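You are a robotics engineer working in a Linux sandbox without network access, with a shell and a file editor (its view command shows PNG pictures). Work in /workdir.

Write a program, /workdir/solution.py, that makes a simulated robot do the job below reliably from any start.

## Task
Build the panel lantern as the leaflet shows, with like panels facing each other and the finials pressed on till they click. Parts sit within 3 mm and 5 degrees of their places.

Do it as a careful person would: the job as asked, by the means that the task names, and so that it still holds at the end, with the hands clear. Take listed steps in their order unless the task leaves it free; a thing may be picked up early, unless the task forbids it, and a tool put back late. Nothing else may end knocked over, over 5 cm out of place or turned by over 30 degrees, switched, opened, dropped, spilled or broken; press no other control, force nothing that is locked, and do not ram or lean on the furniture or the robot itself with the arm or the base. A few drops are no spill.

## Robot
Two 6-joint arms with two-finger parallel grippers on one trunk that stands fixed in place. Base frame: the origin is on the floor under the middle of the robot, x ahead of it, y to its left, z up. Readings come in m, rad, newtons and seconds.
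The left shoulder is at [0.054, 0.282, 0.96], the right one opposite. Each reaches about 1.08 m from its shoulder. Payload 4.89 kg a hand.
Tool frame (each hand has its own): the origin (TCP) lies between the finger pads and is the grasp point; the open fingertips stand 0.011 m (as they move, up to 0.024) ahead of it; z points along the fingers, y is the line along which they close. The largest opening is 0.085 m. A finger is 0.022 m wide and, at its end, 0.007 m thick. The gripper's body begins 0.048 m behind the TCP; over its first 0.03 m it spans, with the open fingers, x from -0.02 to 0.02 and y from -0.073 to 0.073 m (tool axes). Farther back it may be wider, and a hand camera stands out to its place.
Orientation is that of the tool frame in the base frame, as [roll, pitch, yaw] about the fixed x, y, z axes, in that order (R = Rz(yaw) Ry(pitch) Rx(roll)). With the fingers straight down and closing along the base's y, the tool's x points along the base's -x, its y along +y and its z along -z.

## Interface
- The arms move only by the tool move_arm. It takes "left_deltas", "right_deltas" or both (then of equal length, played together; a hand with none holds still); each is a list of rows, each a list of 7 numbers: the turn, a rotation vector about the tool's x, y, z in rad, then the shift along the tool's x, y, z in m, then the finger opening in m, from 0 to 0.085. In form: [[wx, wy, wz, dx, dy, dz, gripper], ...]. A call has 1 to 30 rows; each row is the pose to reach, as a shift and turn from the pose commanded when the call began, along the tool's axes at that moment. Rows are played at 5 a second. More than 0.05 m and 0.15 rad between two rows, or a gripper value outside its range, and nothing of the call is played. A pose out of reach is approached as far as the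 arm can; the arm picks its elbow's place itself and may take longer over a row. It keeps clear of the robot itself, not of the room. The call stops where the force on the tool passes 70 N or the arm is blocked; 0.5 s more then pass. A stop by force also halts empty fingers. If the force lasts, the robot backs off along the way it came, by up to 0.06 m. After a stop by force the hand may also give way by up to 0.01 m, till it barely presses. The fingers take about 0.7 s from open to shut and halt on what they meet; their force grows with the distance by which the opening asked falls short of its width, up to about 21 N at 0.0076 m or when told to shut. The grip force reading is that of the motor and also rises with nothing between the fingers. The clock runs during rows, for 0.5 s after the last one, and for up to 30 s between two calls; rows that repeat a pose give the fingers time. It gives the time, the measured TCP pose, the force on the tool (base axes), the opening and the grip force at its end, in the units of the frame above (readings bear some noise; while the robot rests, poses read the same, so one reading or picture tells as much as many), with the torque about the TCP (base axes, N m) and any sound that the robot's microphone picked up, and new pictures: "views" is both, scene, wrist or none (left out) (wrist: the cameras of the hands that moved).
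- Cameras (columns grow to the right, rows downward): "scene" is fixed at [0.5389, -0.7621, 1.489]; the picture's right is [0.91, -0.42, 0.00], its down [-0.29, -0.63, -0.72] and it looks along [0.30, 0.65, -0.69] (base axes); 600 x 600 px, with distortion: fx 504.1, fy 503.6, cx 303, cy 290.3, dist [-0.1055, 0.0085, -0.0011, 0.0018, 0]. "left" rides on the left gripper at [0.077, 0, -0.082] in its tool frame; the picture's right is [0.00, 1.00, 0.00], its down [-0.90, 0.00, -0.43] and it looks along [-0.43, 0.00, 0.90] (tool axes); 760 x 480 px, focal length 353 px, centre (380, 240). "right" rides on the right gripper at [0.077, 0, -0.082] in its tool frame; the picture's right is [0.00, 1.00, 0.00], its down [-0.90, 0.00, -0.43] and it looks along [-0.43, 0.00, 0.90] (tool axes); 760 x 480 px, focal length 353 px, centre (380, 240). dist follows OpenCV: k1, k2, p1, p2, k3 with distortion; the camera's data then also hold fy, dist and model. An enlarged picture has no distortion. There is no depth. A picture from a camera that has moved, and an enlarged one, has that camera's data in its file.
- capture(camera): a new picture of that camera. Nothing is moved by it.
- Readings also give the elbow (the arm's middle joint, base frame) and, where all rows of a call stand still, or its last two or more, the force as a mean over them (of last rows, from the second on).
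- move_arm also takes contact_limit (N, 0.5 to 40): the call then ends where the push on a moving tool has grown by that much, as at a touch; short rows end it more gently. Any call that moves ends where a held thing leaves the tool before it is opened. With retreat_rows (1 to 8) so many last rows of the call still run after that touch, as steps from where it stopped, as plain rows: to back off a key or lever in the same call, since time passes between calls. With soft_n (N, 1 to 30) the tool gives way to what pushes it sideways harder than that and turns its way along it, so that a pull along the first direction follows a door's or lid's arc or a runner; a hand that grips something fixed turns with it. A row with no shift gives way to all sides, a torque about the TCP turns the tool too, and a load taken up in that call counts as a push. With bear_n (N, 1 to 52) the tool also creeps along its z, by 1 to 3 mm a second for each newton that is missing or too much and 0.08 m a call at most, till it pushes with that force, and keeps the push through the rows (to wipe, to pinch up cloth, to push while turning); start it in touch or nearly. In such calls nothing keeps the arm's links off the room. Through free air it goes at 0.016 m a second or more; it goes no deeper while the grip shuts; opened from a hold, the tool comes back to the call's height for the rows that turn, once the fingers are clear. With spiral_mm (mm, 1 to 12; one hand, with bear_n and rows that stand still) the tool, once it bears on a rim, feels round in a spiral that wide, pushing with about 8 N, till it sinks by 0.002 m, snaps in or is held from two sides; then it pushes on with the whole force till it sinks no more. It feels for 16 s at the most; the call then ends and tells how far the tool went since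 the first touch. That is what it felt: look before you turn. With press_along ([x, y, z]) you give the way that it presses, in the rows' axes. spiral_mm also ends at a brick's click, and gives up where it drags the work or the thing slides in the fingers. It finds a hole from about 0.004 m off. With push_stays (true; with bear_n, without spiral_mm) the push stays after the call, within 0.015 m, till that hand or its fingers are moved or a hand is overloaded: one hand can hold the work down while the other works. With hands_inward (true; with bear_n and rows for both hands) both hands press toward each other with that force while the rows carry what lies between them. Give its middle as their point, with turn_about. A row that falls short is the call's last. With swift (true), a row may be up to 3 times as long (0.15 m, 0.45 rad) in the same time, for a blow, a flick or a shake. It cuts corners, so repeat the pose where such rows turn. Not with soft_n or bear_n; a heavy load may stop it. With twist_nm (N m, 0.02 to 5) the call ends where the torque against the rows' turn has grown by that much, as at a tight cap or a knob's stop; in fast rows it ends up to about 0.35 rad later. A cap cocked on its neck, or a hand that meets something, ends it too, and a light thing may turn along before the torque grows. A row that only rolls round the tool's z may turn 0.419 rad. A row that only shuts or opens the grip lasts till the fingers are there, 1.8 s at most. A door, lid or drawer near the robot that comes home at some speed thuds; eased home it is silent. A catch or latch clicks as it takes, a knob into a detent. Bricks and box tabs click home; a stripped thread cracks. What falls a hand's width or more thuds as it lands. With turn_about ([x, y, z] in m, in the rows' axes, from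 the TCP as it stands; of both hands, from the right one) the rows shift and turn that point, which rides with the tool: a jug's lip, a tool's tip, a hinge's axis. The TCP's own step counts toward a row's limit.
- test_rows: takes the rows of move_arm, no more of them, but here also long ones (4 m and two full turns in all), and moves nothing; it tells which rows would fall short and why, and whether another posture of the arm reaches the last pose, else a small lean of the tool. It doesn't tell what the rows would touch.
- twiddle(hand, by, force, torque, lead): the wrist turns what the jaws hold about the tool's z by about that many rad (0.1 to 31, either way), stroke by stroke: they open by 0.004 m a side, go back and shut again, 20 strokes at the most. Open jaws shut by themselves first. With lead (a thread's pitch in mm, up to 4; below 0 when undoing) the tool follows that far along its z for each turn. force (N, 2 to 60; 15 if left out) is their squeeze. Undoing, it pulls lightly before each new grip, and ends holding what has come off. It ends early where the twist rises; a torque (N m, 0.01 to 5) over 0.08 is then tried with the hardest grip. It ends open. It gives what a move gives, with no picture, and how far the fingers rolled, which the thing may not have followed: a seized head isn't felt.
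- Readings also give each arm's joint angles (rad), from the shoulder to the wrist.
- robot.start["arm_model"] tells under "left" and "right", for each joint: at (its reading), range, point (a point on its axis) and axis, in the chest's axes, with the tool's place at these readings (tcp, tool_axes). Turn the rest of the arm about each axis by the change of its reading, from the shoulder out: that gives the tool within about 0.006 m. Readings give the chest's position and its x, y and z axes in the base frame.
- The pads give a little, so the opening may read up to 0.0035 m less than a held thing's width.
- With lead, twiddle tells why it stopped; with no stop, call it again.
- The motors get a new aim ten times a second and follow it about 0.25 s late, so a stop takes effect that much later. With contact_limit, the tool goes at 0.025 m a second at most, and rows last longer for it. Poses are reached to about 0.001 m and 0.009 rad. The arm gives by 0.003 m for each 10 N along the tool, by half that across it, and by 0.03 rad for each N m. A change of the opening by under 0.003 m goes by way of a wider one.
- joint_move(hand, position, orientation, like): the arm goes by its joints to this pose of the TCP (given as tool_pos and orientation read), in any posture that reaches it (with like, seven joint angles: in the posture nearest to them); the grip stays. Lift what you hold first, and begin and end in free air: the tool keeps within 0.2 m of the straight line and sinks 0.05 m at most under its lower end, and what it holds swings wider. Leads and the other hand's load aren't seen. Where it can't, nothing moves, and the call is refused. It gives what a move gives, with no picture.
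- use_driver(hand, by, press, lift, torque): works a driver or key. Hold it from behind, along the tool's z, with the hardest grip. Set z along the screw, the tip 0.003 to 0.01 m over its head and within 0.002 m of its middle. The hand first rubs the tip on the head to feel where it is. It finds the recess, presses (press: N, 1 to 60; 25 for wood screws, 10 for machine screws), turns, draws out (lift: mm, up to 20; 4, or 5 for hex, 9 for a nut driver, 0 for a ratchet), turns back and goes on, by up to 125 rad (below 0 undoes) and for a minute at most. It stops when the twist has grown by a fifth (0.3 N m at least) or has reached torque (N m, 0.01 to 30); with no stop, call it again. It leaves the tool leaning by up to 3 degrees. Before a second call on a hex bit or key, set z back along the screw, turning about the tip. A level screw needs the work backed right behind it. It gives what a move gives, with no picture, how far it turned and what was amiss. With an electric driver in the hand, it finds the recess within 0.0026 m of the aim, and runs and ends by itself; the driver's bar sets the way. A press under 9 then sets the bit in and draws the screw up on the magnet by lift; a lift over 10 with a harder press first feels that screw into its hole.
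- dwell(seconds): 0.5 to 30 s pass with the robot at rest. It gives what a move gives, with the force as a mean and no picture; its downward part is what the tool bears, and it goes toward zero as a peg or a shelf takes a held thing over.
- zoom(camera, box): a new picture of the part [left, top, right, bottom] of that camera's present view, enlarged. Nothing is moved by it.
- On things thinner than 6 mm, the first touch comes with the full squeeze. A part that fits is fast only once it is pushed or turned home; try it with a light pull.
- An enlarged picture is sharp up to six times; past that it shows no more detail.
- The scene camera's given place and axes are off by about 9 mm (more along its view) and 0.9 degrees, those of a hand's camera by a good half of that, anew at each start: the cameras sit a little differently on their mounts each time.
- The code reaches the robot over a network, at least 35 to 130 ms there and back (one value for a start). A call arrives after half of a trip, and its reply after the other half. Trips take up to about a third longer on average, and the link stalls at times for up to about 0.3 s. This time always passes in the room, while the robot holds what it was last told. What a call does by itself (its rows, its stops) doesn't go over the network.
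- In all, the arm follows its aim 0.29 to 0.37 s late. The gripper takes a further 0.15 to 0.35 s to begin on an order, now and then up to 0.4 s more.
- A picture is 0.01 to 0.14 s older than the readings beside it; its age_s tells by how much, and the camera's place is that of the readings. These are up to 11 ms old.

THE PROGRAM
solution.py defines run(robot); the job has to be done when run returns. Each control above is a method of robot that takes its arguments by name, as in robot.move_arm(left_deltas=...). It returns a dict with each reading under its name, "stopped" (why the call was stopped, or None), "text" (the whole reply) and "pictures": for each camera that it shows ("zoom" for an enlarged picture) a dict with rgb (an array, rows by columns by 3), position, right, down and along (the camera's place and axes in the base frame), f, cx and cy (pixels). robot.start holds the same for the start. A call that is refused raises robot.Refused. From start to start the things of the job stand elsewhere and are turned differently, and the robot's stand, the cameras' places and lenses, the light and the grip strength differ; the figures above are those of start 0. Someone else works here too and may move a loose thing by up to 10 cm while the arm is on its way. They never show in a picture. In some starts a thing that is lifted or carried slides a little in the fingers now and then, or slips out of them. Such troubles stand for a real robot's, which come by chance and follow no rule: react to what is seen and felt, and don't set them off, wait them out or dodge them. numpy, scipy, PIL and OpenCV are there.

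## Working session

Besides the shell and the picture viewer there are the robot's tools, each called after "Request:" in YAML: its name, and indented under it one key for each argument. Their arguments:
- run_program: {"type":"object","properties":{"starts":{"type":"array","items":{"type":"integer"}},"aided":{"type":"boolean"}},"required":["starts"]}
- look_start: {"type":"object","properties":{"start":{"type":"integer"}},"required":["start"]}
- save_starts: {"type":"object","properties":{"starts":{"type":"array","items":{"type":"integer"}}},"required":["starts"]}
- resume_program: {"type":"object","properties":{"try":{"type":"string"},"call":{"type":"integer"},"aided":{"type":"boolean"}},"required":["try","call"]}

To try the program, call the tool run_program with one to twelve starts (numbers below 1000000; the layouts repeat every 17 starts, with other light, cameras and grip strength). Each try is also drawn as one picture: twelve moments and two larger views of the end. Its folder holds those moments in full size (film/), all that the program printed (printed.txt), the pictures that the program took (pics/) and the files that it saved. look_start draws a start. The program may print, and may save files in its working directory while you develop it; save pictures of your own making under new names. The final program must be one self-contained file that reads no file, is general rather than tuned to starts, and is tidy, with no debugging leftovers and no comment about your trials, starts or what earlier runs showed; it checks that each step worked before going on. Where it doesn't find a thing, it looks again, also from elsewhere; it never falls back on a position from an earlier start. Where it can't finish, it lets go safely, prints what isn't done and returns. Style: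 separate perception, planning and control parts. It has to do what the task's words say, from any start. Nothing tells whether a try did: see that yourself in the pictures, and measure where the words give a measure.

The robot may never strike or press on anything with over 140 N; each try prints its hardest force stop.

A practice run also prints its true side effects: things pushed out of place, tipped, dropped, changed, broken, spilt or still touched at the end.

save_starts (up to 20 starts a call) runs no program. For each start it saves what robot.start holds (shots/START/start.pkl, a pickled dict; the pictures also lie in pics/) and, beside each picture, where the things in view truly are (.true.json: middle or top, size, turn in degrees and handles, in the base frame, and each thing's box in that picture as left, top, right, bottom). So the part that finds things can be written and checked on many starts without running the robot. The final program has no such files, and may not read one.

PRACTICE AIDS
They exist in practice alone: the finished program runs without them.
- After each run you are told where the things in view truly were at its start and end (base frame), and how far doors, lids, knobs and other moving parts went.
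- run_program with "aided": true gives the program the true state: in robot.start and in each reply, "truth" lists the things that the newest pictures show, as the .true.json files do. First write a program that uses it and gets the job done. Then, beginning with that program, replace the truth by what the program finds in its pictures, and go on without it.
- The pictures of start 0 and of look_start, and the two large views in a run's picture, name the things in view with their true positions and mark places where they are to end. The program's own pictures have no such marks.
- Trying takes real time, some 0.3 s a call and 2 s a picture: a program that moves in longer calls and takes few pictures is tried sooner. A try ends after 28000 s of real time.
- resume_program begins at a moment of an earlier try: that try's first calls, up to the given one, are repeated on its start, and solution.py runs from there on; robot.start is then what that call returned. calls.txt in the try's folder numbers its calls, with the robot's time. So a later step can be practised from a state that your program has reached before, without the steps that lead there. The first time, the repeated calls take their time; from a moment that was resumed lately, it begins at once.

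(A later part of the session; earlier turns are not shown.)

```bash
cd /workdir/work; cat src/d2_survey.py src/e1_grasps.py
```

```text
# ======================================================================================
# Perception: finding the board, calibrating the cameras, finding loose parts
# ======================================================================================

def find_board(views, level=0.76, cell=0.004):
    """The board's rough frame, from matching its plan to a map of light wood; None if it isn't seen."""
    xs, ys = np.arange(0.3, 1.4, cell), np.arange(-0.9, 0.9, cell)
    points = np.stack([*np.meshgrid(xs, ys, indexing='ij'), np.full((len(xs), len(ys)), level)], -1)
    wood = np.zeros(points.shape[:2], np.float32)
    for view in views:
        pixels, _, inside = view.project(points)
        colours = view.colours(pixels)
        wood += (inside & (colours.max(-1) > 60)) * (2 * likeness(colours, WOOD) - 1)
    grid = np.stack(np.meshgrid(*(cell * np.arange(-n, n + 1) for n in (75, 125)), 0, indexing='ij'), -1)[:, :, 0]
    best, site = 0.35, None
    for heading in range(-30, 31, 2):
        x, y, _ = np.moveaxis(apply(turn(UP, -heading), grid), -1, 0)
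        beyond = np.maximum(abs(x - np.mean(BOARD_X)) - np.ptp(BOARD_X) / 2, abs(y) - BOARD_Y[1])
        crown = np.maximum(abs(x - CROWN_REST[0, 3]), abs(y - CROWN_REST[1, 3]))
        plan = (beyond < 0) * 2.0 - (beyond < 0.04)
        plan[(np.maximum(abs(x), abs(y)) < 0.075) | ((crown < 0.075) & (crown > 0.042))] = -2
        plan[(y > 0.12) & (y < 0.35) & (beyond < 0)] = 0
        match = cv2.matchTemplate(np.clip(wood, -1, 1), plan.astype(np.float32), cv2.TM_CCORR) / abs(plan).sum()
        i, j = np.unravel_index(match.argmax(), match.shape)
        if match[i, j] > best:
            best, site = match[i, j], shift(xs[i + 75], ys[j + 125], level + 0.018) @ turn(UP, heading)
    return site


def calibrate(views, site, obstacles):
    """Corrects the cameras' mounts and the arms' offsets so that all views agree on the base and the
    crown. Returns the poses of these two, or None if too few views bear them out."""
    cameras = list(dict.fromkeys(view.camera for view in views))
    sigma = np.r_[0.02, 0.02, 0.01, 0.001, 0.001, 0.05, 0.003, 0.003, 0.0003, 0.03,
                  np.tile(np.repeat([0.006, 0.012, 0.001, 0.001], 3), len(cameras))]

    def unpack(scaled):
        """Sets the cameras' corrections and gives the poses."""
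        v = scaled * sigma
        for camera, (error, offset) in zip(cameras, v[10:].reshape(-1, 2, 6)):
            camera.error, camera.offset = displacement(error), site @ displacement(offset) @ np.linalg.inv(site)
        base = site @ displacement(v[:6])
        return {BASE: base, CROWN: base @ CROWN_REST @ displacement(np.r_[v[6:9], 0, 0, v[9]])}

    def misfits(scaled):
        poses = unpack(scaled)
        wanted = np.array([poses[shape] for _, shape, _, _ in sightings])
        misses = difference(np.array([view.pose @ seen for view, _, seen, _ in sightings]), wanted)
        return np.r_[scaled, np.einsum('nij,nj->ni', [root for *_, root in sightings], misses).ravel()]

    state = np.zeros(len(sigma))
    for metres, degrees in ((0.007, 1.0), (0.0015, 0.4)):
        sightings, poses = [], unpack(state)
        for view, shape in itertools.product(views, (BASE, CROWN)):
            found = fit(shape, poses[shape], [view], carried(obstacles, poses[BASE]), metres, degrees)
            if found.score > 0.45 and found.count > 60:
                root = np.linalg.cholesky(found.information + 1e-3 * np.eye(6)).T
                sightings.append((view, shape, np.linalg.solve(view.pose, found.pose), root))
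        if min(len({view for view, *_ in sightings if view.camera is camera}) for camera in cameras) < 2:
            return None
        state = least_squares(misfits, state, loss='soft_l1', max_nfev=30).x
    return unpack(state)


def find_leaflet(views, scene):
    """The leaflet, as the place behind the board where its sheet covers most white."""
    sheet = np.array([(0.59 * up, 0.21 * across, 0.81 * up) for up in (0.012, 0.05, 0.12) for across in (-0.93, 0, 0.93)])
    round_it = np.vstack([sheet[:3] - 0.025 * EX, sheet[3::3] - 0.03 * EY, sheet[5::3] + 0.03 * EY])
    rng = np.random.default_rng(0)
    best, spread = np.array([0.2, 0, 0]), np.array([0.08, 0.25, 0.25])
    for _ in range(4):
        trials = np.vstack([best, best + spread * rng.normal(size=(1500, 3))])
        poses = scene.site @ displacement(np.insert(trials, [2, 2, 2], [TABLE_LEVEL, 0, 0], axis=1))
        points = np.vstack([sheet, round_it]) @ poses[:, :3, :3].swapaxes(1, 2) + poses[:, None, :3, 3]
        white = share_of(WHITE, points, views, scene.things())
        votes = white[:, :len(sheet)].mean(1) - white[:, len(sheet):].mean(1)
        best, spread = trials[votes.argmax()], 0.4 * spread
    if votes.max() < 0.2:
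        return None
    return Part(LEAFLET, fit(LEAFLET, poses[votes.argmax()], views, scene.things(), (0.01, 0.01, 0.001), (0.1, 0.1, 3)).pose)


def share_of(hue, points, views, known):
    """For a 2-d array of points, the share of the views that show this material there."""
    votes, seen = np.zeros((2, *points.shape[:2]))
    for view in views:
        pixels, free = view.uncovered(points, known)
        votes += free * likeness(view.colours(pixels), hue)
        seen += free
    return votes / (seen + 0.4)


def spots(shape, views, scene, cell=0.005):
    """Places on the table where there may be such a part, the likeliest first."""
    height, size = BULK[shape]
    floor = scene.floor(*np.meshgrid(np.arange(*TABLE_X, cell), np.arange(*TABLE_Y, cell)))
    share = share_of(shape.hue, floor + height * UP, views, scene.things())
    inner, outer = (ndimage.gaussian_filter(share, width * size / cell, mode='constant') for width in (0.3, 0.9))
    blob = inner - 0.7 * outer
    peaks = (blob == ndimage.maximum_filter(blob, round(size / cell))) & (blob > 0.12)
    return floor[peaks][np.argsort(-blob[peaks])]


def rack_colours(views, scene):
    """The shapes of the panels in the rack: the two that look bluest are the blue ones."""
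    face = np.array([(x, 0, z) for x in (-0.035, 0, 0.035) for z in (0.05, 0.08, 0.11)])
    rests = scene.site @ np.array(PANEL_RESTS)
    blueness = []
    for k, rest in enumerate(rests):
        others = join(scene.things(), *carried(BLUE_PANEL.boxes, np.delete(rests, k, 0)))
        points = apply(rest, face)[None]
        blueness.append(np.sum(share_of(BLUE, points, views, others) - share_of(RED, points, views, others)))
    return [BLUE_PANEL if rank >= 2 else RED_PANEL for rank in np.argsort(np.argsort(blueness))]


def resting(shape, tilts, headings=(0,), radius=None):
    """Ways in which a part comes to rest: a pose on the floor, and how many degrees it may be off."""
    rests = [(turn(UP, heading) @ shift(z=0.0002 * tilt), (tilt, tilt, 15)) for tilt in tilts for heading in headings]
    if radius:
        rests += [(turn(UP, heading) @ shift(z=radius) @ turn(EY, 90) @ shift(z=-shape.height / 2), (4, 4, 15))
                  for heading in range(0, 180 if shape is CHIMNEY else 360, 45)]
    return rests


# The height and the width of each loose part's bulk.
BULK = {DIFFUSER: (0.009, 0.08), CHIMNEY: (0.035, 0.045), CANDLE: (0.02, 0.035), FINIAL: (0.012, 0.016)}
RESTS = {DIFFUSER: resting(DIFFUSER, [8], (0, 30, 60)), CHIMNEY: resting(CHIMNEY, (1, 10), radius=0.025),
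         CANDLE: resting(CANDLE, (1, 14), radius=0.019), FINIAL: resting(FINIAL, [1], radius=0.01)}
SURE = 0.5  # the least score of a fit that is believed


def identify(shape, spot, views, known):
    """The best fit of a part that rests near this point of the floor."""
    spread = 0.003 + 0.1 * BULK[shape][1]
    near = sorted((view for view in views if view.project(spot, 10)[2]),
                  key=lambda view: np.linalg.norm(view.eye - spot) / view.focal)[:4]
    best = Fit(None)
    for rest, degrees in RESTS[shape]:
        guess = Part(shape, moved(rest, spot))
        found = fit(shape, guess.pose, near, known, (spread, spread, 0.004), degrees, frame(guess.middle))
        if found.score > best.score + 0.02:
            best = found
        if best.score > 0.78:
            break
    return best


def find_parts(shape, count, places, views, scene):
    """Adds up to so many parts of this shape to the scene, from these places. Returns the new parts."""
    found = []
    for spot in places:
        found.append(identify(shape, spot, views, scene.things()))
        if sum(result.score > 0.65 for result in found) == count:
            break
    parts = []
    for result in sorted(found, key=lambda result: -result.score):
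        if result.score > SURE and len(parts) < count:
            part = Part(shape, result.pose)
            if all(np.linalg.norm(part.middle - other.middle) > 0.018 for other in scene.parts):
                parts.append(part)
                scene.parts.append(part)
    return parts


# By how much a part that others are set on may have shifted (m) and turned since it was last seen.
PLAY = {BASE: ((0.001, 0.001, 0.0006), (0.1, 0.1, 0.5)), POST: (0.0006, (0.8, 0.8, 3)), CROWN: (0.001, 0.5)}


def refit(part, views, scene, metres, degrees, pivot=None, least=SURE):
    """Updates a part's pose from the views, searching wider if need be. Returns the fit, if it is believed."""
    for width in (1, 2.5):
        found = fit(part.shape, part.pose, views, scene.things(part), np.multiply(metres, width),
                    np.multiply(degrees, width), pivot)
        if found.score > least:
            part.pose = found.pose
            return found
    return None


# ======================================================================================
# Planning: where the parts belong, and how to take them there
# ======================================================================================

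BUILD_ORDER = [(CANDLE, 0), (CHIMNEY, 0), *((POST, k) for k in range(4)), (BLUE_PANEL, 0), (BLUE_PANEL, 1),
               (RED_PANEL, 2), (RED_PANEL, 3), (CROWN, 0), (DIFFUSER, 0), *((FINIAL, k) for k in range(4))]
SLOTS = ((0, 1), (2, 3), (0, 2), (1, 3))  # the pairs of posts between which the panels go
PANELS = (BLUE_PANEL, RED_PANEL)
CROWN_LEVEL = SHOULDER - TENON


def drawn_seat(shape, number):
    """A part's place in the frame of the base."""
    posts = np.multiply(QUADRANTS, PITCH)
    if shape in PANELS:
        a, b = posts[list(SLOTS[number])]
        return shift(*(a + b) / 2) @ turn(UP, 90 * (a[0] == b[0]))
    return {POST: shift(*posts[number], -TENON), CROWN: shift(z=CROWN_LEVEL),
            DIFFUSER: shift(z=CROWN_LEVEL + CROWN_HEIGHT - PLUG_HEIGHT),
            FINIAL: shift(*posts[number], CROWN_LEVEL + CROWN_HEIGHT)}.get(shape, np.eye(4))


def spanning(frame_near, drawn, measured):
    """The frame, shifted and turned on the level, that lays the drawn points best on the measured ones."""
    a, b = (points[:, :2] - points[:, :2].mean(0) for points in (drawn, apply(np.linalg.inv(frame_near), measured)))
    turned = frame_near @ turn(UP, np.degrees(np.arctan2(np.sum(a[:, 0] * b[:, 1] - a[:, 1] * b[:, 0]), np.sum(a * b))))
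    return moved(turned, (measured - apply(turned, drawn)).mean(0) * [1, 1, 0])


class Spot:
    """A plain place where a part may be set down."""

    supports, posts = (), ()

    def __init__(self, shape, home, depth=0.008):
        self.shape, self.home, self.depth, self.hover = shape, home, depth, depth + 0.02

    @property
    def mouth(self):
        """The part's pose when it begins to go in."""
        return moved(self.home, self.depth * UP)

    @property
    def points(self):
        """The region where the part meets its place, to be looked at."""
        own = corners(self.shape.boxes)
        low, high = own.min(0) - 0.008, own.max(0) + 0.008
        return apply(self.mouth, corners(block((low[0], high[0]), (low[1], high[1]), (0.001, 0.025))))

    def track(self, drop=0.0, lean=0.0):
        """The part's poses on its way in: hovering, entering, engaged and ready to be let go. At the
        end of the arm's reach a panel leans toward the robot, and its posts give way with it."""
        home, mouth = self.home, self.mouth
        axis = EX * np.sign(home[0, 1])
        entering, leaning = mouth @ turn(axis, 2.6 * lean), home @ turn(axis, lean) @ np.linalg.inv(home)
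        return np.array([moved(entering, (self.hover - self.depth) * UP), entering,
                         leaning @ moved(mouth, -min(0.03, 0.7 * self.depth) * UP), leaning @ moved(home, drop * UP)])


class Seat(Spot):
    """A part's place on the lantern, as given by the parts that are there already."""

    def __init__(self, scene, shape, number):
        self.scene, self.shape, self.number = scene, shape, number
        self.depth, self.hover = HANDLING[shape].depth, HANDLING[shape].hover
        posts = {CROWN: range(4), FINIAL: [number]}.get(shape, SLOTS[number] if shape in PANELS else [])
        self.posts = [scene.built[POST, k] for k in posts]
        self.supports = [scene.built[CROWN, 0] if shape in (DIFFUSER, FINIAL) else scene.base, *self.posts]
        self.drawn_posts = np.array([drawn_seat(POST, k)[:3, 3] for k in posts])

    @property
    def tops(self):
        return np.array([apply(post.pose, POST_HEIGHT * UP) for post in self.posts])

    @property
    def home(self):
        """The part's pose when it is in."""
        frame_below = self.supports[0].pose @ np.linalg.inv(drawn_seat(self.supports[0].shape, 0))
        home = frame_below @ drawn_seat(self.shape, self.number)
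        return moved(home, (self.tops[0] - home[:3, 3]) * [1, 1, 0]) if self.shape is FINIAL else home

    @property
    def mouth(self):
        """Posts have some play, so it is their pins or the tops of their grooves that count."""
        if len(self.posts) < 2:
            return super().mouth
        meeting = self.tops
        if self.shape in PANELS:
            grooves = [post.pose @ POST.turns @ (0.007, 0, SHOULDER, 1) for post in self.posts]
            meeting = np.array([min(ends[:, :3], key=lambda end: np.linalg.norm(end - meeting.mean(0))) for ends in grooves])
        below = spanning(self.scene.base.pose, self.drawn_posts, meeting)
        return moved(below @ drawn_seat(self.shape, self.number), self.depth * UP)

    def misfit(self, part):
        """How far the part's middle is from where it belongs, and by how much it is tilted."""
        tilt = angle_between(part.pose[:3, 2], self.home[:3, 2])
        return (np.linalg.norm(part.middle - Part(self.shape, self.home).middle),
                min(tilt, 180 - tilt) if self.shape is CHIMNEY else tilt)


@dataclass
class Handling:
    width: float  # of the part between the pads
    depth: float  # by which it sinks into its place
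    hover: float  # height over its place at which it is measured
    grips: np.ndarray  # tool poses in the part's frame
    costs: np.ndarray
    styles: tuple  # how far above its place it may be let go and how it may lean, the gentlest first

    @property
    def opening(self):
        return min(self.width + 0.018, WIDE_OPEN)


def handling(shape, width, depth, hover, tilts, floors, overshoots=(0.009,), spots=(np.eye(4),), styles=((0, 0),)):
    """All grips that lean by one of the tilts, with the pads' lowest corner at one of the floors and
    their tips so far past one of the spots. What comes earlier in each list is preferred."""
    found = []
    for tilt, roll, *options in itertools.product(tilts, (0, 180), *map(enumerate, (floors, overshoots, spots))):
        ranks, (floor, overshoot, spot) = zip(*options)
        height = floor + overshoot * np.cos(np.radians(tilt)) + FINGER_WIDTH / 2 * np.sin(np.radians(tilt))
        grip = spot @ shift(z=height) @ turn(EY, -tilt) @ FINGERS_DOWN @ turn(UP, roll)
        cost = np.dot(ranks, (0.3, 0.4, 0)) + 12 * abs(spot[0, 3]) + ((tilt - 30) / 55) ** 2
        found.append((grip @ shift(z=overshoot - fingertips(width)), cost))
    grips, costs = map(np.array, zip(*found))
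    free = clearance(carried(hand_boxes(width), grips), shape.boxes) > 0.002
    return Handling(width, depth, hover, grips[free], costs[free], styles)


HANDLING = {
    CANDLE: handling(CANDLE, 0.038, RING_HEIGHT, 0.025, range(0, 91, 15), [0.0095]),
    CHIMNEY: handling(CHIMNEY, 0.0508, RING_HEIGHT, 0.055, range(0, 91, 15), [0.035]),
    POST: handling(POST, 0.018, TENON, 0.035, (25, 40, 55, 70, 80, 90), (0.105, 0.075), (0.009, 0.004)),
    CROWN: handling(CROWN, 0.033, POST_HEIGHT - SHOULDER, 0.037, range(0, 61, 15), [-0.004], [0],
                    [shift(y=-0.0586), shift(y=0.0586)]),
    DIFFUSER: handling(DIFFUSER, 0.018, PLUG_HEIGHT, 0.028, range(0, 61, 15), [0.012],
                       spots=[turn(UP, heading) for heading in range(0, 90, 15)]),
    FINIAL: handling(FINIAL, 0.02, 0.012, 0.025, range(0, 136, 15), [0.003], (0.009, 0.006, 0.003)),
    **{panel: handling(panel, PANEL_THICKNESS, CROWN_LEVEL, 0.15, (0, 15, 30, 45, 55, 65, 71, 76),
                       PANEL_HEIGHT - np.array([0.024, 0.017, 0.011]), spots=[shift(x) for x in (0, -0.015, -0.028)],
                       styles=((0, 0), (0.012, 0), (0.024, 0), (0.024, 1.5), (0.032, 2.5), (0.06, 3.5)))
       for panel in PANELS}}
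LEAST_REACH = 0.004


def withdrawn(poses, share=1.0):
    """The tool poses drawn back and up in the plane of the pads, from where the hand comes to a part."""
    closing = poses[..., :3, 1]
    return moved(poses, 0.06 * share * unit(unit(UP - closing * closing[..., 2:]) - poses[..., :3, 2]))


def reach_cost(slack):
    return np.where(slack > LEAST_REACH, 2 * ramp(slack, 0.06, 0) ** 2, np.inf)


def station_costs(side, shape, shut, obstacles):
    """The cost of each track of tool poses, at whose last pose a part is taken or left."""
    how = HANDLING[shape]
    opened = np.stack([withdrawn(shut[:, -1], share) for share in (0, 0.4, 1)], 1)
    costs = reach_cost(joints_for(side, np.concatenate([shut, opened], 1))[1].min(1))
    for stations, opening in ((opened, how.opening), (shut, how.width)):
        for fingers, least, ample in ((True, 0.0008, 0.005), (False, 0.003, 0.014)):
            live = np.isfinite(costs)
            stack = stations[live].reshape(-1, 4, 4)
            bulk = carried(finger_boxes(opening), stack) if fingers else arm_boxes(side, stack, hand_boxes(opening))
            gaps = clearance(bulk, obstacles, ample).reshape(-1, stations.shape[1]).min(1)
            costs[live] += np.where(gaps > least, (0.3 if fingers else 0.7) * ramp(gaps, ample, least), np.inf)
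    return costs


def best_turns(side, shape, track, turns, grips, obstacles):
    """For each grip, which of a part's equivalent turns suits the arm best on this track, and its cost."""
    tools = track @ turns[:, None] @ grips[:, None, None]
    costs = station_costs(side, shape, tools.reshape(-1, *track.shape), obstacles).reshape(tools.shape[:2])
    costs += 0.05 * abs(joints_for(side, tools[:, :, -1])[0] - joints_for(side, HOMES[side])[0]).sum(-1)
    return turns[costs.argmin(1)], costs.min(1)


def lift_height(part, obstacles):
    """How far a part has to go straight up to be free."""
    heights = np.array([0.02, 0.03, 0.045, 0.06, 0.09, 0.12, 0.15])
    lifted = carried(part.shape.boxes, moved(np.tile(part.pose, (len(heights), 1, 1)), np.outer(heights, UP)))
    return heights[np.argmax(clearance(lifted, obstacles) > 0.006)]


@dataclass
class Transfer:
    cost: float
    side: str
    part: Part
    grip: np.ndarray  # the tool's pose in the part's frame, after the part's turn at either end
    pick_turn: np.ndarray
    place: Spot = None
    place_turn: np.ndarray = None
    style: tuple = (0, 0)

    @property
    def pick(self):
        return self.part.pose @ self.pick_turn @ self.grip

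    @property
    def track(self):
        return self.place.track(*self.style) @ self.place_turn


def plan_picks(part, obstacles):
    """The ways in which the arms can take the part."""
    how, height = HANDLING[part.shape], lift_height(part, obstacles)
    track, picks = np.array([moved(part.pose, share * height * UP) for share in (1, 0.25, 0)]), []
    for side in SIDES:
        turns, costs = best_turns(side, part.shape, track, part.shape.turns, how.grips, obstacles)
        picks += [Transfer(cost, side, part, grip, pick_turn)
                  for cost, grip, pick_turn in zip(costs + how.costs, how.grips, turns) if np.isfinite(cost)]
    return picks


def plan_transfers(picks, place, obstacles):
    """The picks by which a part can also be taken to this place, the best first."""
    shape, transfers = place.shape, []
    upright = shape.turns[shape.turns[:, 2, 2] > 0]
    for style in HANDLING[shape].styles:
        toll = np.dot(style, (80, 0.5))
        for side in SIDES:
            bound = min((transfer.cost for transfer in transfers), default=np.inf)
            chosen = [pick for pick in picks if pick.side == side and pick.cost + toll < bound + 1]
            if chosen:
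                grips = np.array([pick.grip for pick in chosen])
                turns, costs = best_turns(side, shape, place.track(*style), upright, grips, obstacles)
                transfers += [replace(pick, cost=pick.cost + cost + toll, place=place, place_turn=place_turn, style=style)
                              for pick, place_turn, cost in zip(chosen, turns, costs) if np.isfinite(cost)]
    return sorted(transfers, key=lambda transfer: transfer.cost)


def finished_lantern(scene):
    return join(*(carried(shape.boxes, scene.base.pose @ drawn_seat(shape, k)) for shape, k in BUILD_ORDER))


def free_spots(scene, part):
    """Places for the part on the board in front of the base: the most open ones upright, then as it lies."""
    floor = scene.floor(*np.reshape(np.meshgrid((-0.165, -0.135), np.arange(-0.33, 0.09, 0.03)), (2, -1)))
    floor = floor[np.linalg.norm(floor - part.middle, axis=1) > 0.05]
    for axes in (scene.site[:3, :3], part.pose[:3, :3]):
        there = Part(part.shape, frame(axes=axes))
        poses = moved(np.tile(there.pose, (len(floor), 1, 1)), floor - (*there.middle[:2], corners(there.boxes)[:, 2].min()))
        room = clearance(carried(part.shape.boxes, poses), scene.things(part), 0.04)
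        yield from (Spot(part.shape, poses[k]) for k in np.argsort(0.1 * abs(floor[:, 1]) - room)[:3] if room[k] > 0.012)
```

```bash
cd /workdir/work; cat src/e2_paths.py src/f1_arm.py src/f2_hands.py
```

```text
# ======================================================================================
# Planning: ways through the air, and places to look from
# ======================================================================================

HOMES = {side: shift(0.48, 0.52 * sign, 1.12) @ FINGERS_DOWN for side, sign in SIDES.items()}
TRAVEL_MARGIN = 0.018


def distance_between(a, b):
    """A length for the way between poses, in which turns count as they do for the hand's body."""
    cosine = (np.sum(a[..., :3, :3] * b[..., :3, :3], axis=(-1, -2)) - 1) / 2
    return np.linalg.norm((a - b)[..., :3, 3], axis=-1) + 0.15 * np.arccos(np.clip(cosine, -1, 1))


def swing(side, start, goal, shares):
    """The tool poses and arm boxes at these shares of an even move of the joints."""
    first, last = joints_for(side, np.array([start, goal]))[0]
    return posture(side, first + np.outer(shares, last - first))


def swing_rows(side, start, goal):
    """The poses of a move of the joints that starts and ends gently and keeps the limits of a row."""
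    for count in itertools.count(2):
        speeds = np.minimum(3, np.minimum(np.arange(count) + 1, count - np.arange(count)))
        poses = swing(side, start, goal, np.r_[0, np.cumsum(speeds) / speeds.sum()])[0]
        steps = np.linalg.norm(difference(poses[:-1], poses[1:]).reshape(-1, 2, 3), axis=2)
        if (steps.max(0) < (0.046, 0.14)).all():
            return [*poses[1:-1], goal]


def plan_route(side, start, goal, rigid, obstacles):
    """The poses through which the arm, with these boxes on its tool, swings to the goal, or None."""
    ends = np.array([start, goal])
    end_gaps = clearance(arm_boxes(side, ends, rigid), obstacles)

    def passable(a, b):
        poses, links = swing(side, a, b, np.linspace(0, 1, 2 + int(distance_between(a, b) / 0.015)))
        allowed = np.minimum(end_gaps, 0.8 * end_gaps) - 0.0015 + 0.1 * distance_between(ends, poses[:, None])
        gaps = clearance(np.concatenate([links, carried(rigid, poses)], 1), obstacles, TRAVEL_MARGIN)
        return (gaps >= np.minimum(allowed.min(1), TRAVEL_MARGIN)).all()

    def exits(pose):
        back = unit((SHOULDER_POINT * [1, SIDES[side], 1] - pose[:3, 3]) * [1, 1, 0])
        vias = [moved(pose, up * UP + far * back)
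                for up, far in ((0.04, 0), (0.08, 0.015), (0.13, 0.01), (0.13, 0.05), (0.2, 0.08), (0.06, 0.08), (0.16, 0.2))]
        vias.append(pose @ shift(z=-0.1))
        return [pose] + [via for via in vias if joints_for(side, via)[1] > LEAST_REACH and passable(pose, via)]

    if joints_for(side, goal)[1] < LEAST_REACH / 2:
        return None
    if passable(start, goal):
        return [goal]
    routes = [[start, *middle, goal] for middle in itertools.product(exits(start), exits(goal))]
    routes.sort(key=lambda route: distance_between(np.array(route[:-1]), np.array(route[1:])).sum())
    for _, out, into, _ in routes[1:]:
        if passable(out, into):
            return [pose for pose in (out, into) if pose is not start and pose is not goal] + [goal]
    return None


SIGHT = CAMERA_MOUNT[:3, :3] @ unit(np.array([0, -0.13, 1]))  # a line of sight that the fingers leave free
LOOK_TURNS = np.array([turn(UP, heading) @ turn(EY, -tilt) @ FINGERS_DOWN @ turn(UP, roll)
                       for heading in range(-120, 121, 20) for tilt in (-15, 5, 22, 40, 55, 70)
                       for roll in (0, -50, 50, -95, 95, -140, 140)])


def plan_views(side, now, points, distance, earlier, rigid, obstacles, blockers, steepness=0.35):
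    """Tool poses from which the camera sees the points, the best first. They are about that far off,
    at least that steep, and across the earlier lines of sight."""
    ranges = np.repeat([distance, 1.35 * distance], len(LOOK_TURNS))
    turns = np.tile(LOOK_TURNS, (2, 1, 1))
    sights = turns[:, :3, :3] @ SIGHT
    eyes = points.mean(0) - ranges[:, None] * sights
    poses = moved(turns, eyes - turns[:, :3, :3] @ CAMERA_MOUNT[:3, 3])
    joints, slack = joints_for(side, poses)
    costs = reach_cost(slack - 0.01) / 2 + ranges / distance + 0.1 * abs(joints - joints_for(side, now)[0]).sum(1)
    costs[-sights[:, 2] < steepness] = np.inf
    for sight in earlier:
        costs += 2.5 * (sights @ sight) ** 4
    best = np.argsort(costs)[:min(250, np.isfinite(costs).sum())]
    best = best[clearance(arm_boxes(side, poses[best], rigid), obstacles, 0.022) > 0.02]
    for k in best:
        local = apply(np.linalg.inv(poses[k] @ CAMERA_MOUNT), points)
        outside = (abs(local[:, :2]) > local[:, 2:] * (1.0, 0.64)).any(1)
        costs[k] += 4 * np.mean(outside | hidden(eyes[k], points, join(blockers, carried(rigid, poses[k]))))
    return poses[best[np.argsort(costs[best])]]


class Search:
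    """Chooses where to try a part next, from where it has been tried in vain."""

    def __init__(self, spread=0.0007, play=0.0005):
        self.play = play
        self.places = np.random.default_rng(0).standard_t(4, (400, 3)) * [spread, spread, 0]
        self.weights = np.ones(len(self.places))
        self.offset = np.zeros(3)

    def rule_out(self, offset):
        self.weights *= 1 - 0.9 * np.exp(-np.sum((self.places - offset)[:, :2] ** 2, 1) / self.play ** 2 / 2)
        nearness = np.exp(-np.sum((self.places - self.places[:, None]) ** 2, 2) / self.play ** 2 / 2)
        self.offset = self.places[np.argmax(nearness @ self.weights)]


# ======================================================================================
# Control: one arm
# ======================================================================================

class Mishap(Exception):
    """Something did not go as planned."""


class Command:
    """A Kalman filter for the commanded pose, from which rows count but which no reading tells.
    Its state is the small shift and turn, about the base frame's origin, by which `pose` is off."""

    def __init__(self, reading):
        self.restart(reading)

    def restart(self, reading):
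        self.pose = reading
        inverse = np.linalg.inv(self.lever)
        self.doubt = inverse @ np.diag(np.repeat([0.0015, 0.004], 3) ** 2) @ inverse.T

    @property
    def lever(self):
        return np.block([[np.eye(3), np.cross(self.pose[:3, 3], np.eye(3))], [np.zeros((3, 3)), np.eye(3)]])

    def stop(self, path, reading):
        """A move was cut short somewhere near the reading."""
        way = np.array([path[0], *(pose for a, b in zip(path, path[1:]) for pose in between(a, b, 0.0002))])
        nearest = np.argmin(distance_between(way, reading))
        heading = unit((way[min(nearest + 1, len(way) - 1)] - way[max(nearest - 1, 0)])[:3, 3])
        self.pose = way[nearest]
        self.doubt[:3, :3] += 0.001 ** 2 * np.outer(heading, heading)

    def observe(self, reading, length):
        """After a free move of this length the reading scatters about the commanded pose."""
        miss = np.r_[(reading - self.pose)[:3, 3], self.pose[:3, :3] @ difference(self.pose, reading)[3:]]
        if np.linalg.norm(miss[:3]) > 0.006 or np.linalg.norm(miss[3:]) > 0.02:
            return self.restart(reading)
        scatter = np.repeat([0.0013, 0.003] if length > 0.1 else [0.0009, 0.02], 3)
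        lever = self.lever
        self.doubt[:3, :3] += (0.00005 + 0.0005 * length) ** 2 * np.eye(3)
        gain = self.doubt @ lever.T @ np.linalg.inv(lever @ self.doubt @ lever.T + np.diag(scatter ** 2))
        self.pose = displacement(gain @ miss) @ self.pose
        self.doubt -= gain @ lever @ self.doubt


class Arm:
    """An arm with its gripper and camera. Poses are given in the frame that both arms share."""

    def __init__(self, robot, side):
        self.robot, self.side, self.camera = robot, side, Camera()
        self.clicks, self.opening = 0, WIDE_OPEN
        self.load = self.grip = None  # the part in the fingers, and the tool's pose in the part's frame
        self.note(robot.start)
        self.command = Command(self.reading)
        self.plain_picture = robot.start['pictures'][side]

    def note(self, reply):
        position, angles, force, self.width = (
            reply[f'{self.side}_{name}'] for name in ('tool_pos', 'orientation', 'wrist_force', 'gripper_width'))
        self.reading = frame(position, Rotation.from_euler('xyz', angles).as_matrix())
        self.force = np.linalg.norm(force)
        self.clicks += any(line.startswith('heard') and ('snap' in line or 'click' in line)
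                           for line in reply['text'].splitlines())

    @property
    def pose(self):
        return self.camera.offset @ self.reading

    @property
    def aim(self):
        return self.camera.offset @ self.command.pose

    @property
    def hand(self):
        gap = np.clip(self.width, 0, WIDE_OPEN)
        return join(hand_boxes(gap), finger_boxes(gap))

    @property
    def rigid(self):
        """All that rides with the tool."""
        return join(self.hand, carried(self.load.shape.boxes, np.linalg.inv(self.grip))) if self.load else self.hand

    def bulk(self, *poses):
        """The arm's boxes where it is, and at these poses."""
        return join(*arm_boxes(self.side, np.array([self.pose, *poses]), self.hand))

    def play(self, poses, **options):
        """Runs through the poses, a row each. Returns whether the robot went all the way."""
        path = np.linalg.solve(self.camera.offset, np.array([self.aim, *poses, poses[-1]]))
        length = distance_between(path[:-1], path[1:]).sum()
        stopped = None
        while len(path) > 1 and not stopped:
            steps = difference(path[0], path[1:31])
            count = 1 + np.cumprod(np.linalg.norm(np.diff(steps[:, 3:], axis=0), axis=1) < 0.148).sum()
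            rows = np.c_[steps[:, 3:], steps[:, :3], np.full(len(steps), self.opening)][:count]
            reply = self.robot.move_arm(**{f'{self.side}_deltas': rows.tolist()}, views='none', **options)
            self.note(reply)
            self.command.pose, stopped = path[count], reply['stopped']
            if stopped:
                self.command.stop(path[:count + 1], self.reading)
            path = path[count:]
        if length > 0.002 and self.force < 2 and not stopped:
            self.command.observe(self.reading, length)
        if self.load:
            self.load.pose = self.pose @ np.linalg.inv(self.grip)
            if self.width < 0.5 * HANDLING[self.load.shape].width:
                raise Mishap(f'the {self.load.shape.name} is no longer in the fingers')
        return not stopped

    def move(self, goal, step=0.02, **options):
        return self.play(between(self.aim, goal, step), **options)

    def swing_through(self, route):
        stops = [self.aim, *route]
        poses = [pose for a, b in zip(stops, stops[1:]) for pose in (*swing_rows(self.side, a, b), b)]
        if not self.play(poses[:-1]) or distance_between(self.pose, route[-1]) > 0.012:
            raise Mishap(f'the {self.side} arm did not get where it was going')

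    def set_fingers(self, opening):
        if opening != self.opening:
            self.opening = opening
            self.play([self.aim])

    def grasp(self, part, grip):
        self.set_fingers(0.0)
        width = HANDLING[part.shape].width
        if not max(width - 0.005, 0.5 * width) < self.width < width + 0.005:
            raise Mishap(f'the fingers closed to {1000 * self.width:.0f} mm on the {part.shape.name}')
        self.load, self.grip = part, grip

    def let_go(self, opening):
        self.load = self.grip = None
        self.set_fingers(opening)

    def lower(self, force, *legs):
        """Takes the load along the legs, each a pose and the length of the steps to it, until it meets
        so much force. Returns its height over the last pose."""
        poses = [self.aim]
        for pose, step in legs:
            poses += between(poses[-1], pose @ self.grip, step)
        self.play(poses[1:], contact_limit=force)
        return (self.load.pose - legs[-1][0])[2, 3]

    def look(self, points, robot_boxes):
        """A view that is enlarged round the points; all that the camera sees if there are none."""
        plain = self.plain_picture
        size = np.array(plain['rgb'].shape[1::-1])
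        low, share = np.zeros(2), 1.0
        if points is not None:
            local = apply(np.linalg.inv(self.pose @ CAMERA_MOUNT @ self.camera.error), points)
            pixels = np.clip((plain['cx'], plain['cy']) + plain['f'] * local[:, :2] / np.maximum(local[:, 2:], 0.01), 0, size)
            share = np.clip(((np.ptp(pixels, axis=0) + 50) / size).max(), 0.2, 1)
            low = np.clip((pixels.min(0) + pixels.max(0) - share * size) / 2, 0, (1 - share) * size)
        reply = self.robot.zoom(camera=self.side, box=[round(v) for v in (*low, *(low + share * size))])
        return View(reply['pictures']['zoom'], self.camera, robot_boxes)


# ======================================================================================
# Control: both arms in the scene
# ======================================================================================

OPEN_HAND = join(hand_boxes(WIDE_OPEN), finger_boxes(WIDE_OPEN))
ARM_MARGIN = 0.015  # extra room that is kept between the arms
ENTRY_FORCE, SEATING_FORCE, CLICK_FORCE = 2, 5, 12  # newtons


class Hands:
    """Moving about, looking, taking and setting down."""

    def __init__(self, robot, scene):
        self.scene = scene
        self.arms = {side: Arm(robot, side) for side in SIDES}

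    def other(self, arm):
        return next(other for other in self.arms.values() if other is not arm)

    def nearer(self, point):
        return self.arms['left' if point[1] > 0 else 'right']

    def look(self, arm, points=None):
        return arm.look(points, join(arm.bulk(), self.other(arm).bulk()))

    def route(self, arm, goal, beyond=()):
        """A way to the goal, if there is one and the other arm leaves it and the poses beyond it free."""
        other = grown(self.other(arm).bulk(), ARM_MARGIN)
        if clearance(arm_boxes(arm.side, np.array([goal, *beyond]), arm.rigid), other).min() > 0.005:
            return plan_route(arm.side, arm.aim, goal, arm.rigid, join(self.scene.obstacles(arm.load), other))
        return None

    def park(self, arm):
        route = self.route(arm, HOMES[arm.side])
        if route and distance_between(arm.pose, route[-1]) > 0.01:
            arm.swing_through(route)
        return route is not None

    def travel(self, arm, goal, beyond=(), opening=None):
        """Takes the arm to the goal; the other one makes room if need be. Returns whether there was a way."""
        if opening is not None and opening < arm.opening:
            arm.set_fingers(opening)
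        route = self.route(arm, goal, beyond)
        if not route and not self.other(arm).load and self.park(self.other(arm)):
            route = self.route(arm, goal, beyond)
        if route:
            arm.swing_through(route)
            arm.set_fingers(arm.opening if opening is None else opening)
        return route is not None

    def face(self, arm, points, distance, earlier=(), subject=None, ahead=(), steepness=0.35):
        """Takes the arm to a place with a good view of the points, across the earlier lines of sight and
        clear of the poses that the other arm has ahead of it. Returns whether it found one."""
        other = self.other(arm)
        obstacles = join(self.scene.obstacles(), grown(other.bulk(*ahead), ARM_MARGIN))
        blockers = join(self.scene.things(subject), other.bulk())
        poses = plan_views(arm.side, arm.aim, points, distance, earlier, OPEN_HAND, obstacles, blockers, steepness)
        return any(self.travel(arm, pose, opening=WIDE_OPEN) for pose in poses[:5])

    def views_of(self, points, distance, count, subject=None, steepness=0.6, enlarged=True):
        """Views of the points from so many sides."""
        middle, views = points.mean(0), []
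        for _ in range(count):
            earlier = [unit(middle - view.eye) for view in views]
            for arm in (self.nearer(middle), self.other(self.nearer(middle))):
                if self.face(arm, points, distance, earlier, subject, steepness=steepness):
                    views.append(self.look(arm, points if enlarged else None))
                    break
        return views

    def pick(self, transfer):
        """Takes the part and lifts it free. Returns the place that it was taken from."""
        arm, part = self.arms[transfer.side], transfer.part
        opening, height = HANDLING[part.shape].opening, lift_height(part, self.scene.obstacles(part))
        if not self.travel(arm, withdrawn(transfer.pick), [transfer.pick, moved(transfer.pick, height * UP)], opening):
            raise Mishap(f'there is no way to the {part.shape.name}')
        self.confirm(arm, part)
        origin = Spot(part.shape, part.pose @ transfer.pick_turn, height - 0.008)
        arrived = arm.play([*between(arm.aim, withdrawn(transfer.pick, 0.6), 0.005),
                            *between(withdrawn(transfer.pick, 0.6), transfer.pick, 0.004)], contact_limit=4)
        if not arrived and distance_between(arm.pose, transfer.pick) > 0.003:
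            raise Mishap(f'the hand met something on its way to the {part.shape.name}')
        arm.grasp(part, transfer.grip)
        if not arm.move(moved(arm.aim, height * UP), 0.004, contact_limit=10):
            raise Mishap(f'the {part.shape.name} does not come free')
        return origin

    def confirm(self, arm, part):
        """Checks with a last look that the part is still where the hand is going."""
        view = self.look(arm, part.points)
        found = fit(part.shape, part.pose, [view], self.scene.things(part), (0.002, 0.002, 0.0007), 1.0, frame(part.middle))
        if found.score > SURE:
            part.pose = found.pose
        elif found.count > 25 and found.score < 0.3:
            raise Mishap(f'the {part.shape.name} is not where it was')

    def measure(self, arm, place):
        """Finds the load in the fingers, and what it is to be set on, in the same two pictures."""
        part = arm.load
        views = [self.look(each, np.vstack([part.points, place.points])) for each in self.arms.values()]
        for support in place.supports:
            refit(support, views, self.scene, *PLAY[support.shape], least=0.35)
        if refit(part, views, self.scene, (0.003, 0.001, 0.003), (1.5, 4, 2), arm.pose, least=0.35):
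            arm.grip = np.linalg.solve(part.pose, arm.pose)

    def insert(self, transfer):
        """Carries the load to its place and feels it in, until it is as deep as it has to be."""
        arm, place = self.arms[transfer.side], transfer.place
        tools = transfer.track @ arm.grip
        ahead = [tools[-1], withdrawn(tools[-1])]
        if not self.travel(arm, tools[0], ahead):
            raise Mishap(f'there is no way to the place of the {place.shape.name}')
        middle, sights = place.points.mean(0), []
        for _ in range(3):
            sights += [unit(middle - (arm.pose @ CAMERA_MOUNT)[:3, 3])]
            helper = self.other(arm)
            self.face(helper, place.points, 0.22, sights, arm.load, ahead)
            sights += [unit(middle - (helper.pose @ CAMERA_MOUNT)[:3, 3])]
            self.measure(arm, place)
            arm.move(transfer.track[0] @ arm.grip)
            search = Search()
            for _ in range(6):
                if self.plunge(arm, transfer, search):
                    return
            self.back_out(arm, transfer.track)
        raise Mishap(f'the {place.shape.name} does not go in')

    def plunge(self, arm, transfer, search):
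        """One try from just above the mouth. Returns whether the load went home; if not, it is out again."""
        track = _, mouth, engaged, end = moved(transfer.track, search.offset)
        arm.lower(ENTRY_FORCE, (moved(mouth, 0.003 * UP), 0.003), (moved(mouth, -0.003 * UP), 0.001))
        tried = (arm.load.pose - mouth)[:3, 3] + search.offset
        if tried[2] < -0.002 and arm.lower(ENTRY_FORCE + 1, (engaged, 0.0015)) < 0.0015:
            if self.send_home(arm, transfer, end):
                return True
        search.rule_out(tried)
        self.back_out(arm, [moved(mouth, max(0.003, tried[2] + 0.003) * UP), *track[1:]])
        return False

    def send_home(self, arm, transfer, end):
        """Takes an engaged load down the rest of its way."""
        place, part = transfer.place, arm.load
        if part.shape in PANELS and place.posts:
            span = np.linalg.norm(np.subtract(*place.tops))
            self.measure(arm, place)
            if np.linalg.norm(np.subtract(*place.tops)) > span + 0.002:
                return False
        if transfer.style[0]:
            return arm.lower(SEATING_FORCE, (end, 0.004)) < 0.003
        if (part.pose - end)[2, 3] > 0.008 and arm.lower(SEATING_FORCE, (moved(end, 0.004 * UP), 0.004)) > 0.004:
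            return False
        clicks = arm.clicks
        height = arm.lower(3, (moved(end, -0.004 * UP), 0.001)) - 0.004
        if part.shape is FINIAL and place.posts:
            for force in (CLICK_FORCE / 2, CLICK_FORCE):
                if force < CLICK_FORCE or arm.clicks == clicks:
                    arm.lower(force, (moved(end, -0.01 * UP), 0.001))
            return arm.clicks > clicks
        return height < 0.003

    def back_out(self, arm, track):
        """Raises the load along its track, to the first pose of that."""
        rising = [pose for pose in track[:0:-1] if pose[2, 3] > arm.load.pose[2, 3] + 0.002]
        stops = [arm.aim, *(pose @ arm.grip for pose in (*rising, track[0]))]
        arm.play([pose for a, b in zip(stops, stops[1:]) for pose in between(a, b, 0.006)])

    def release(self, arm, opening):
        """Takes the pressure off, opens the fingers and draws the hand back."""
        if (arm.pose - arm.aim)[2, 3] > 0.001:
            arm.move(moved(arm.aim, (arm.pose - arm.aim)[2, 3] * UP))
        arm.let_go(opening)
        arm.move(withdrawn(arm.aim), 0.008)
```

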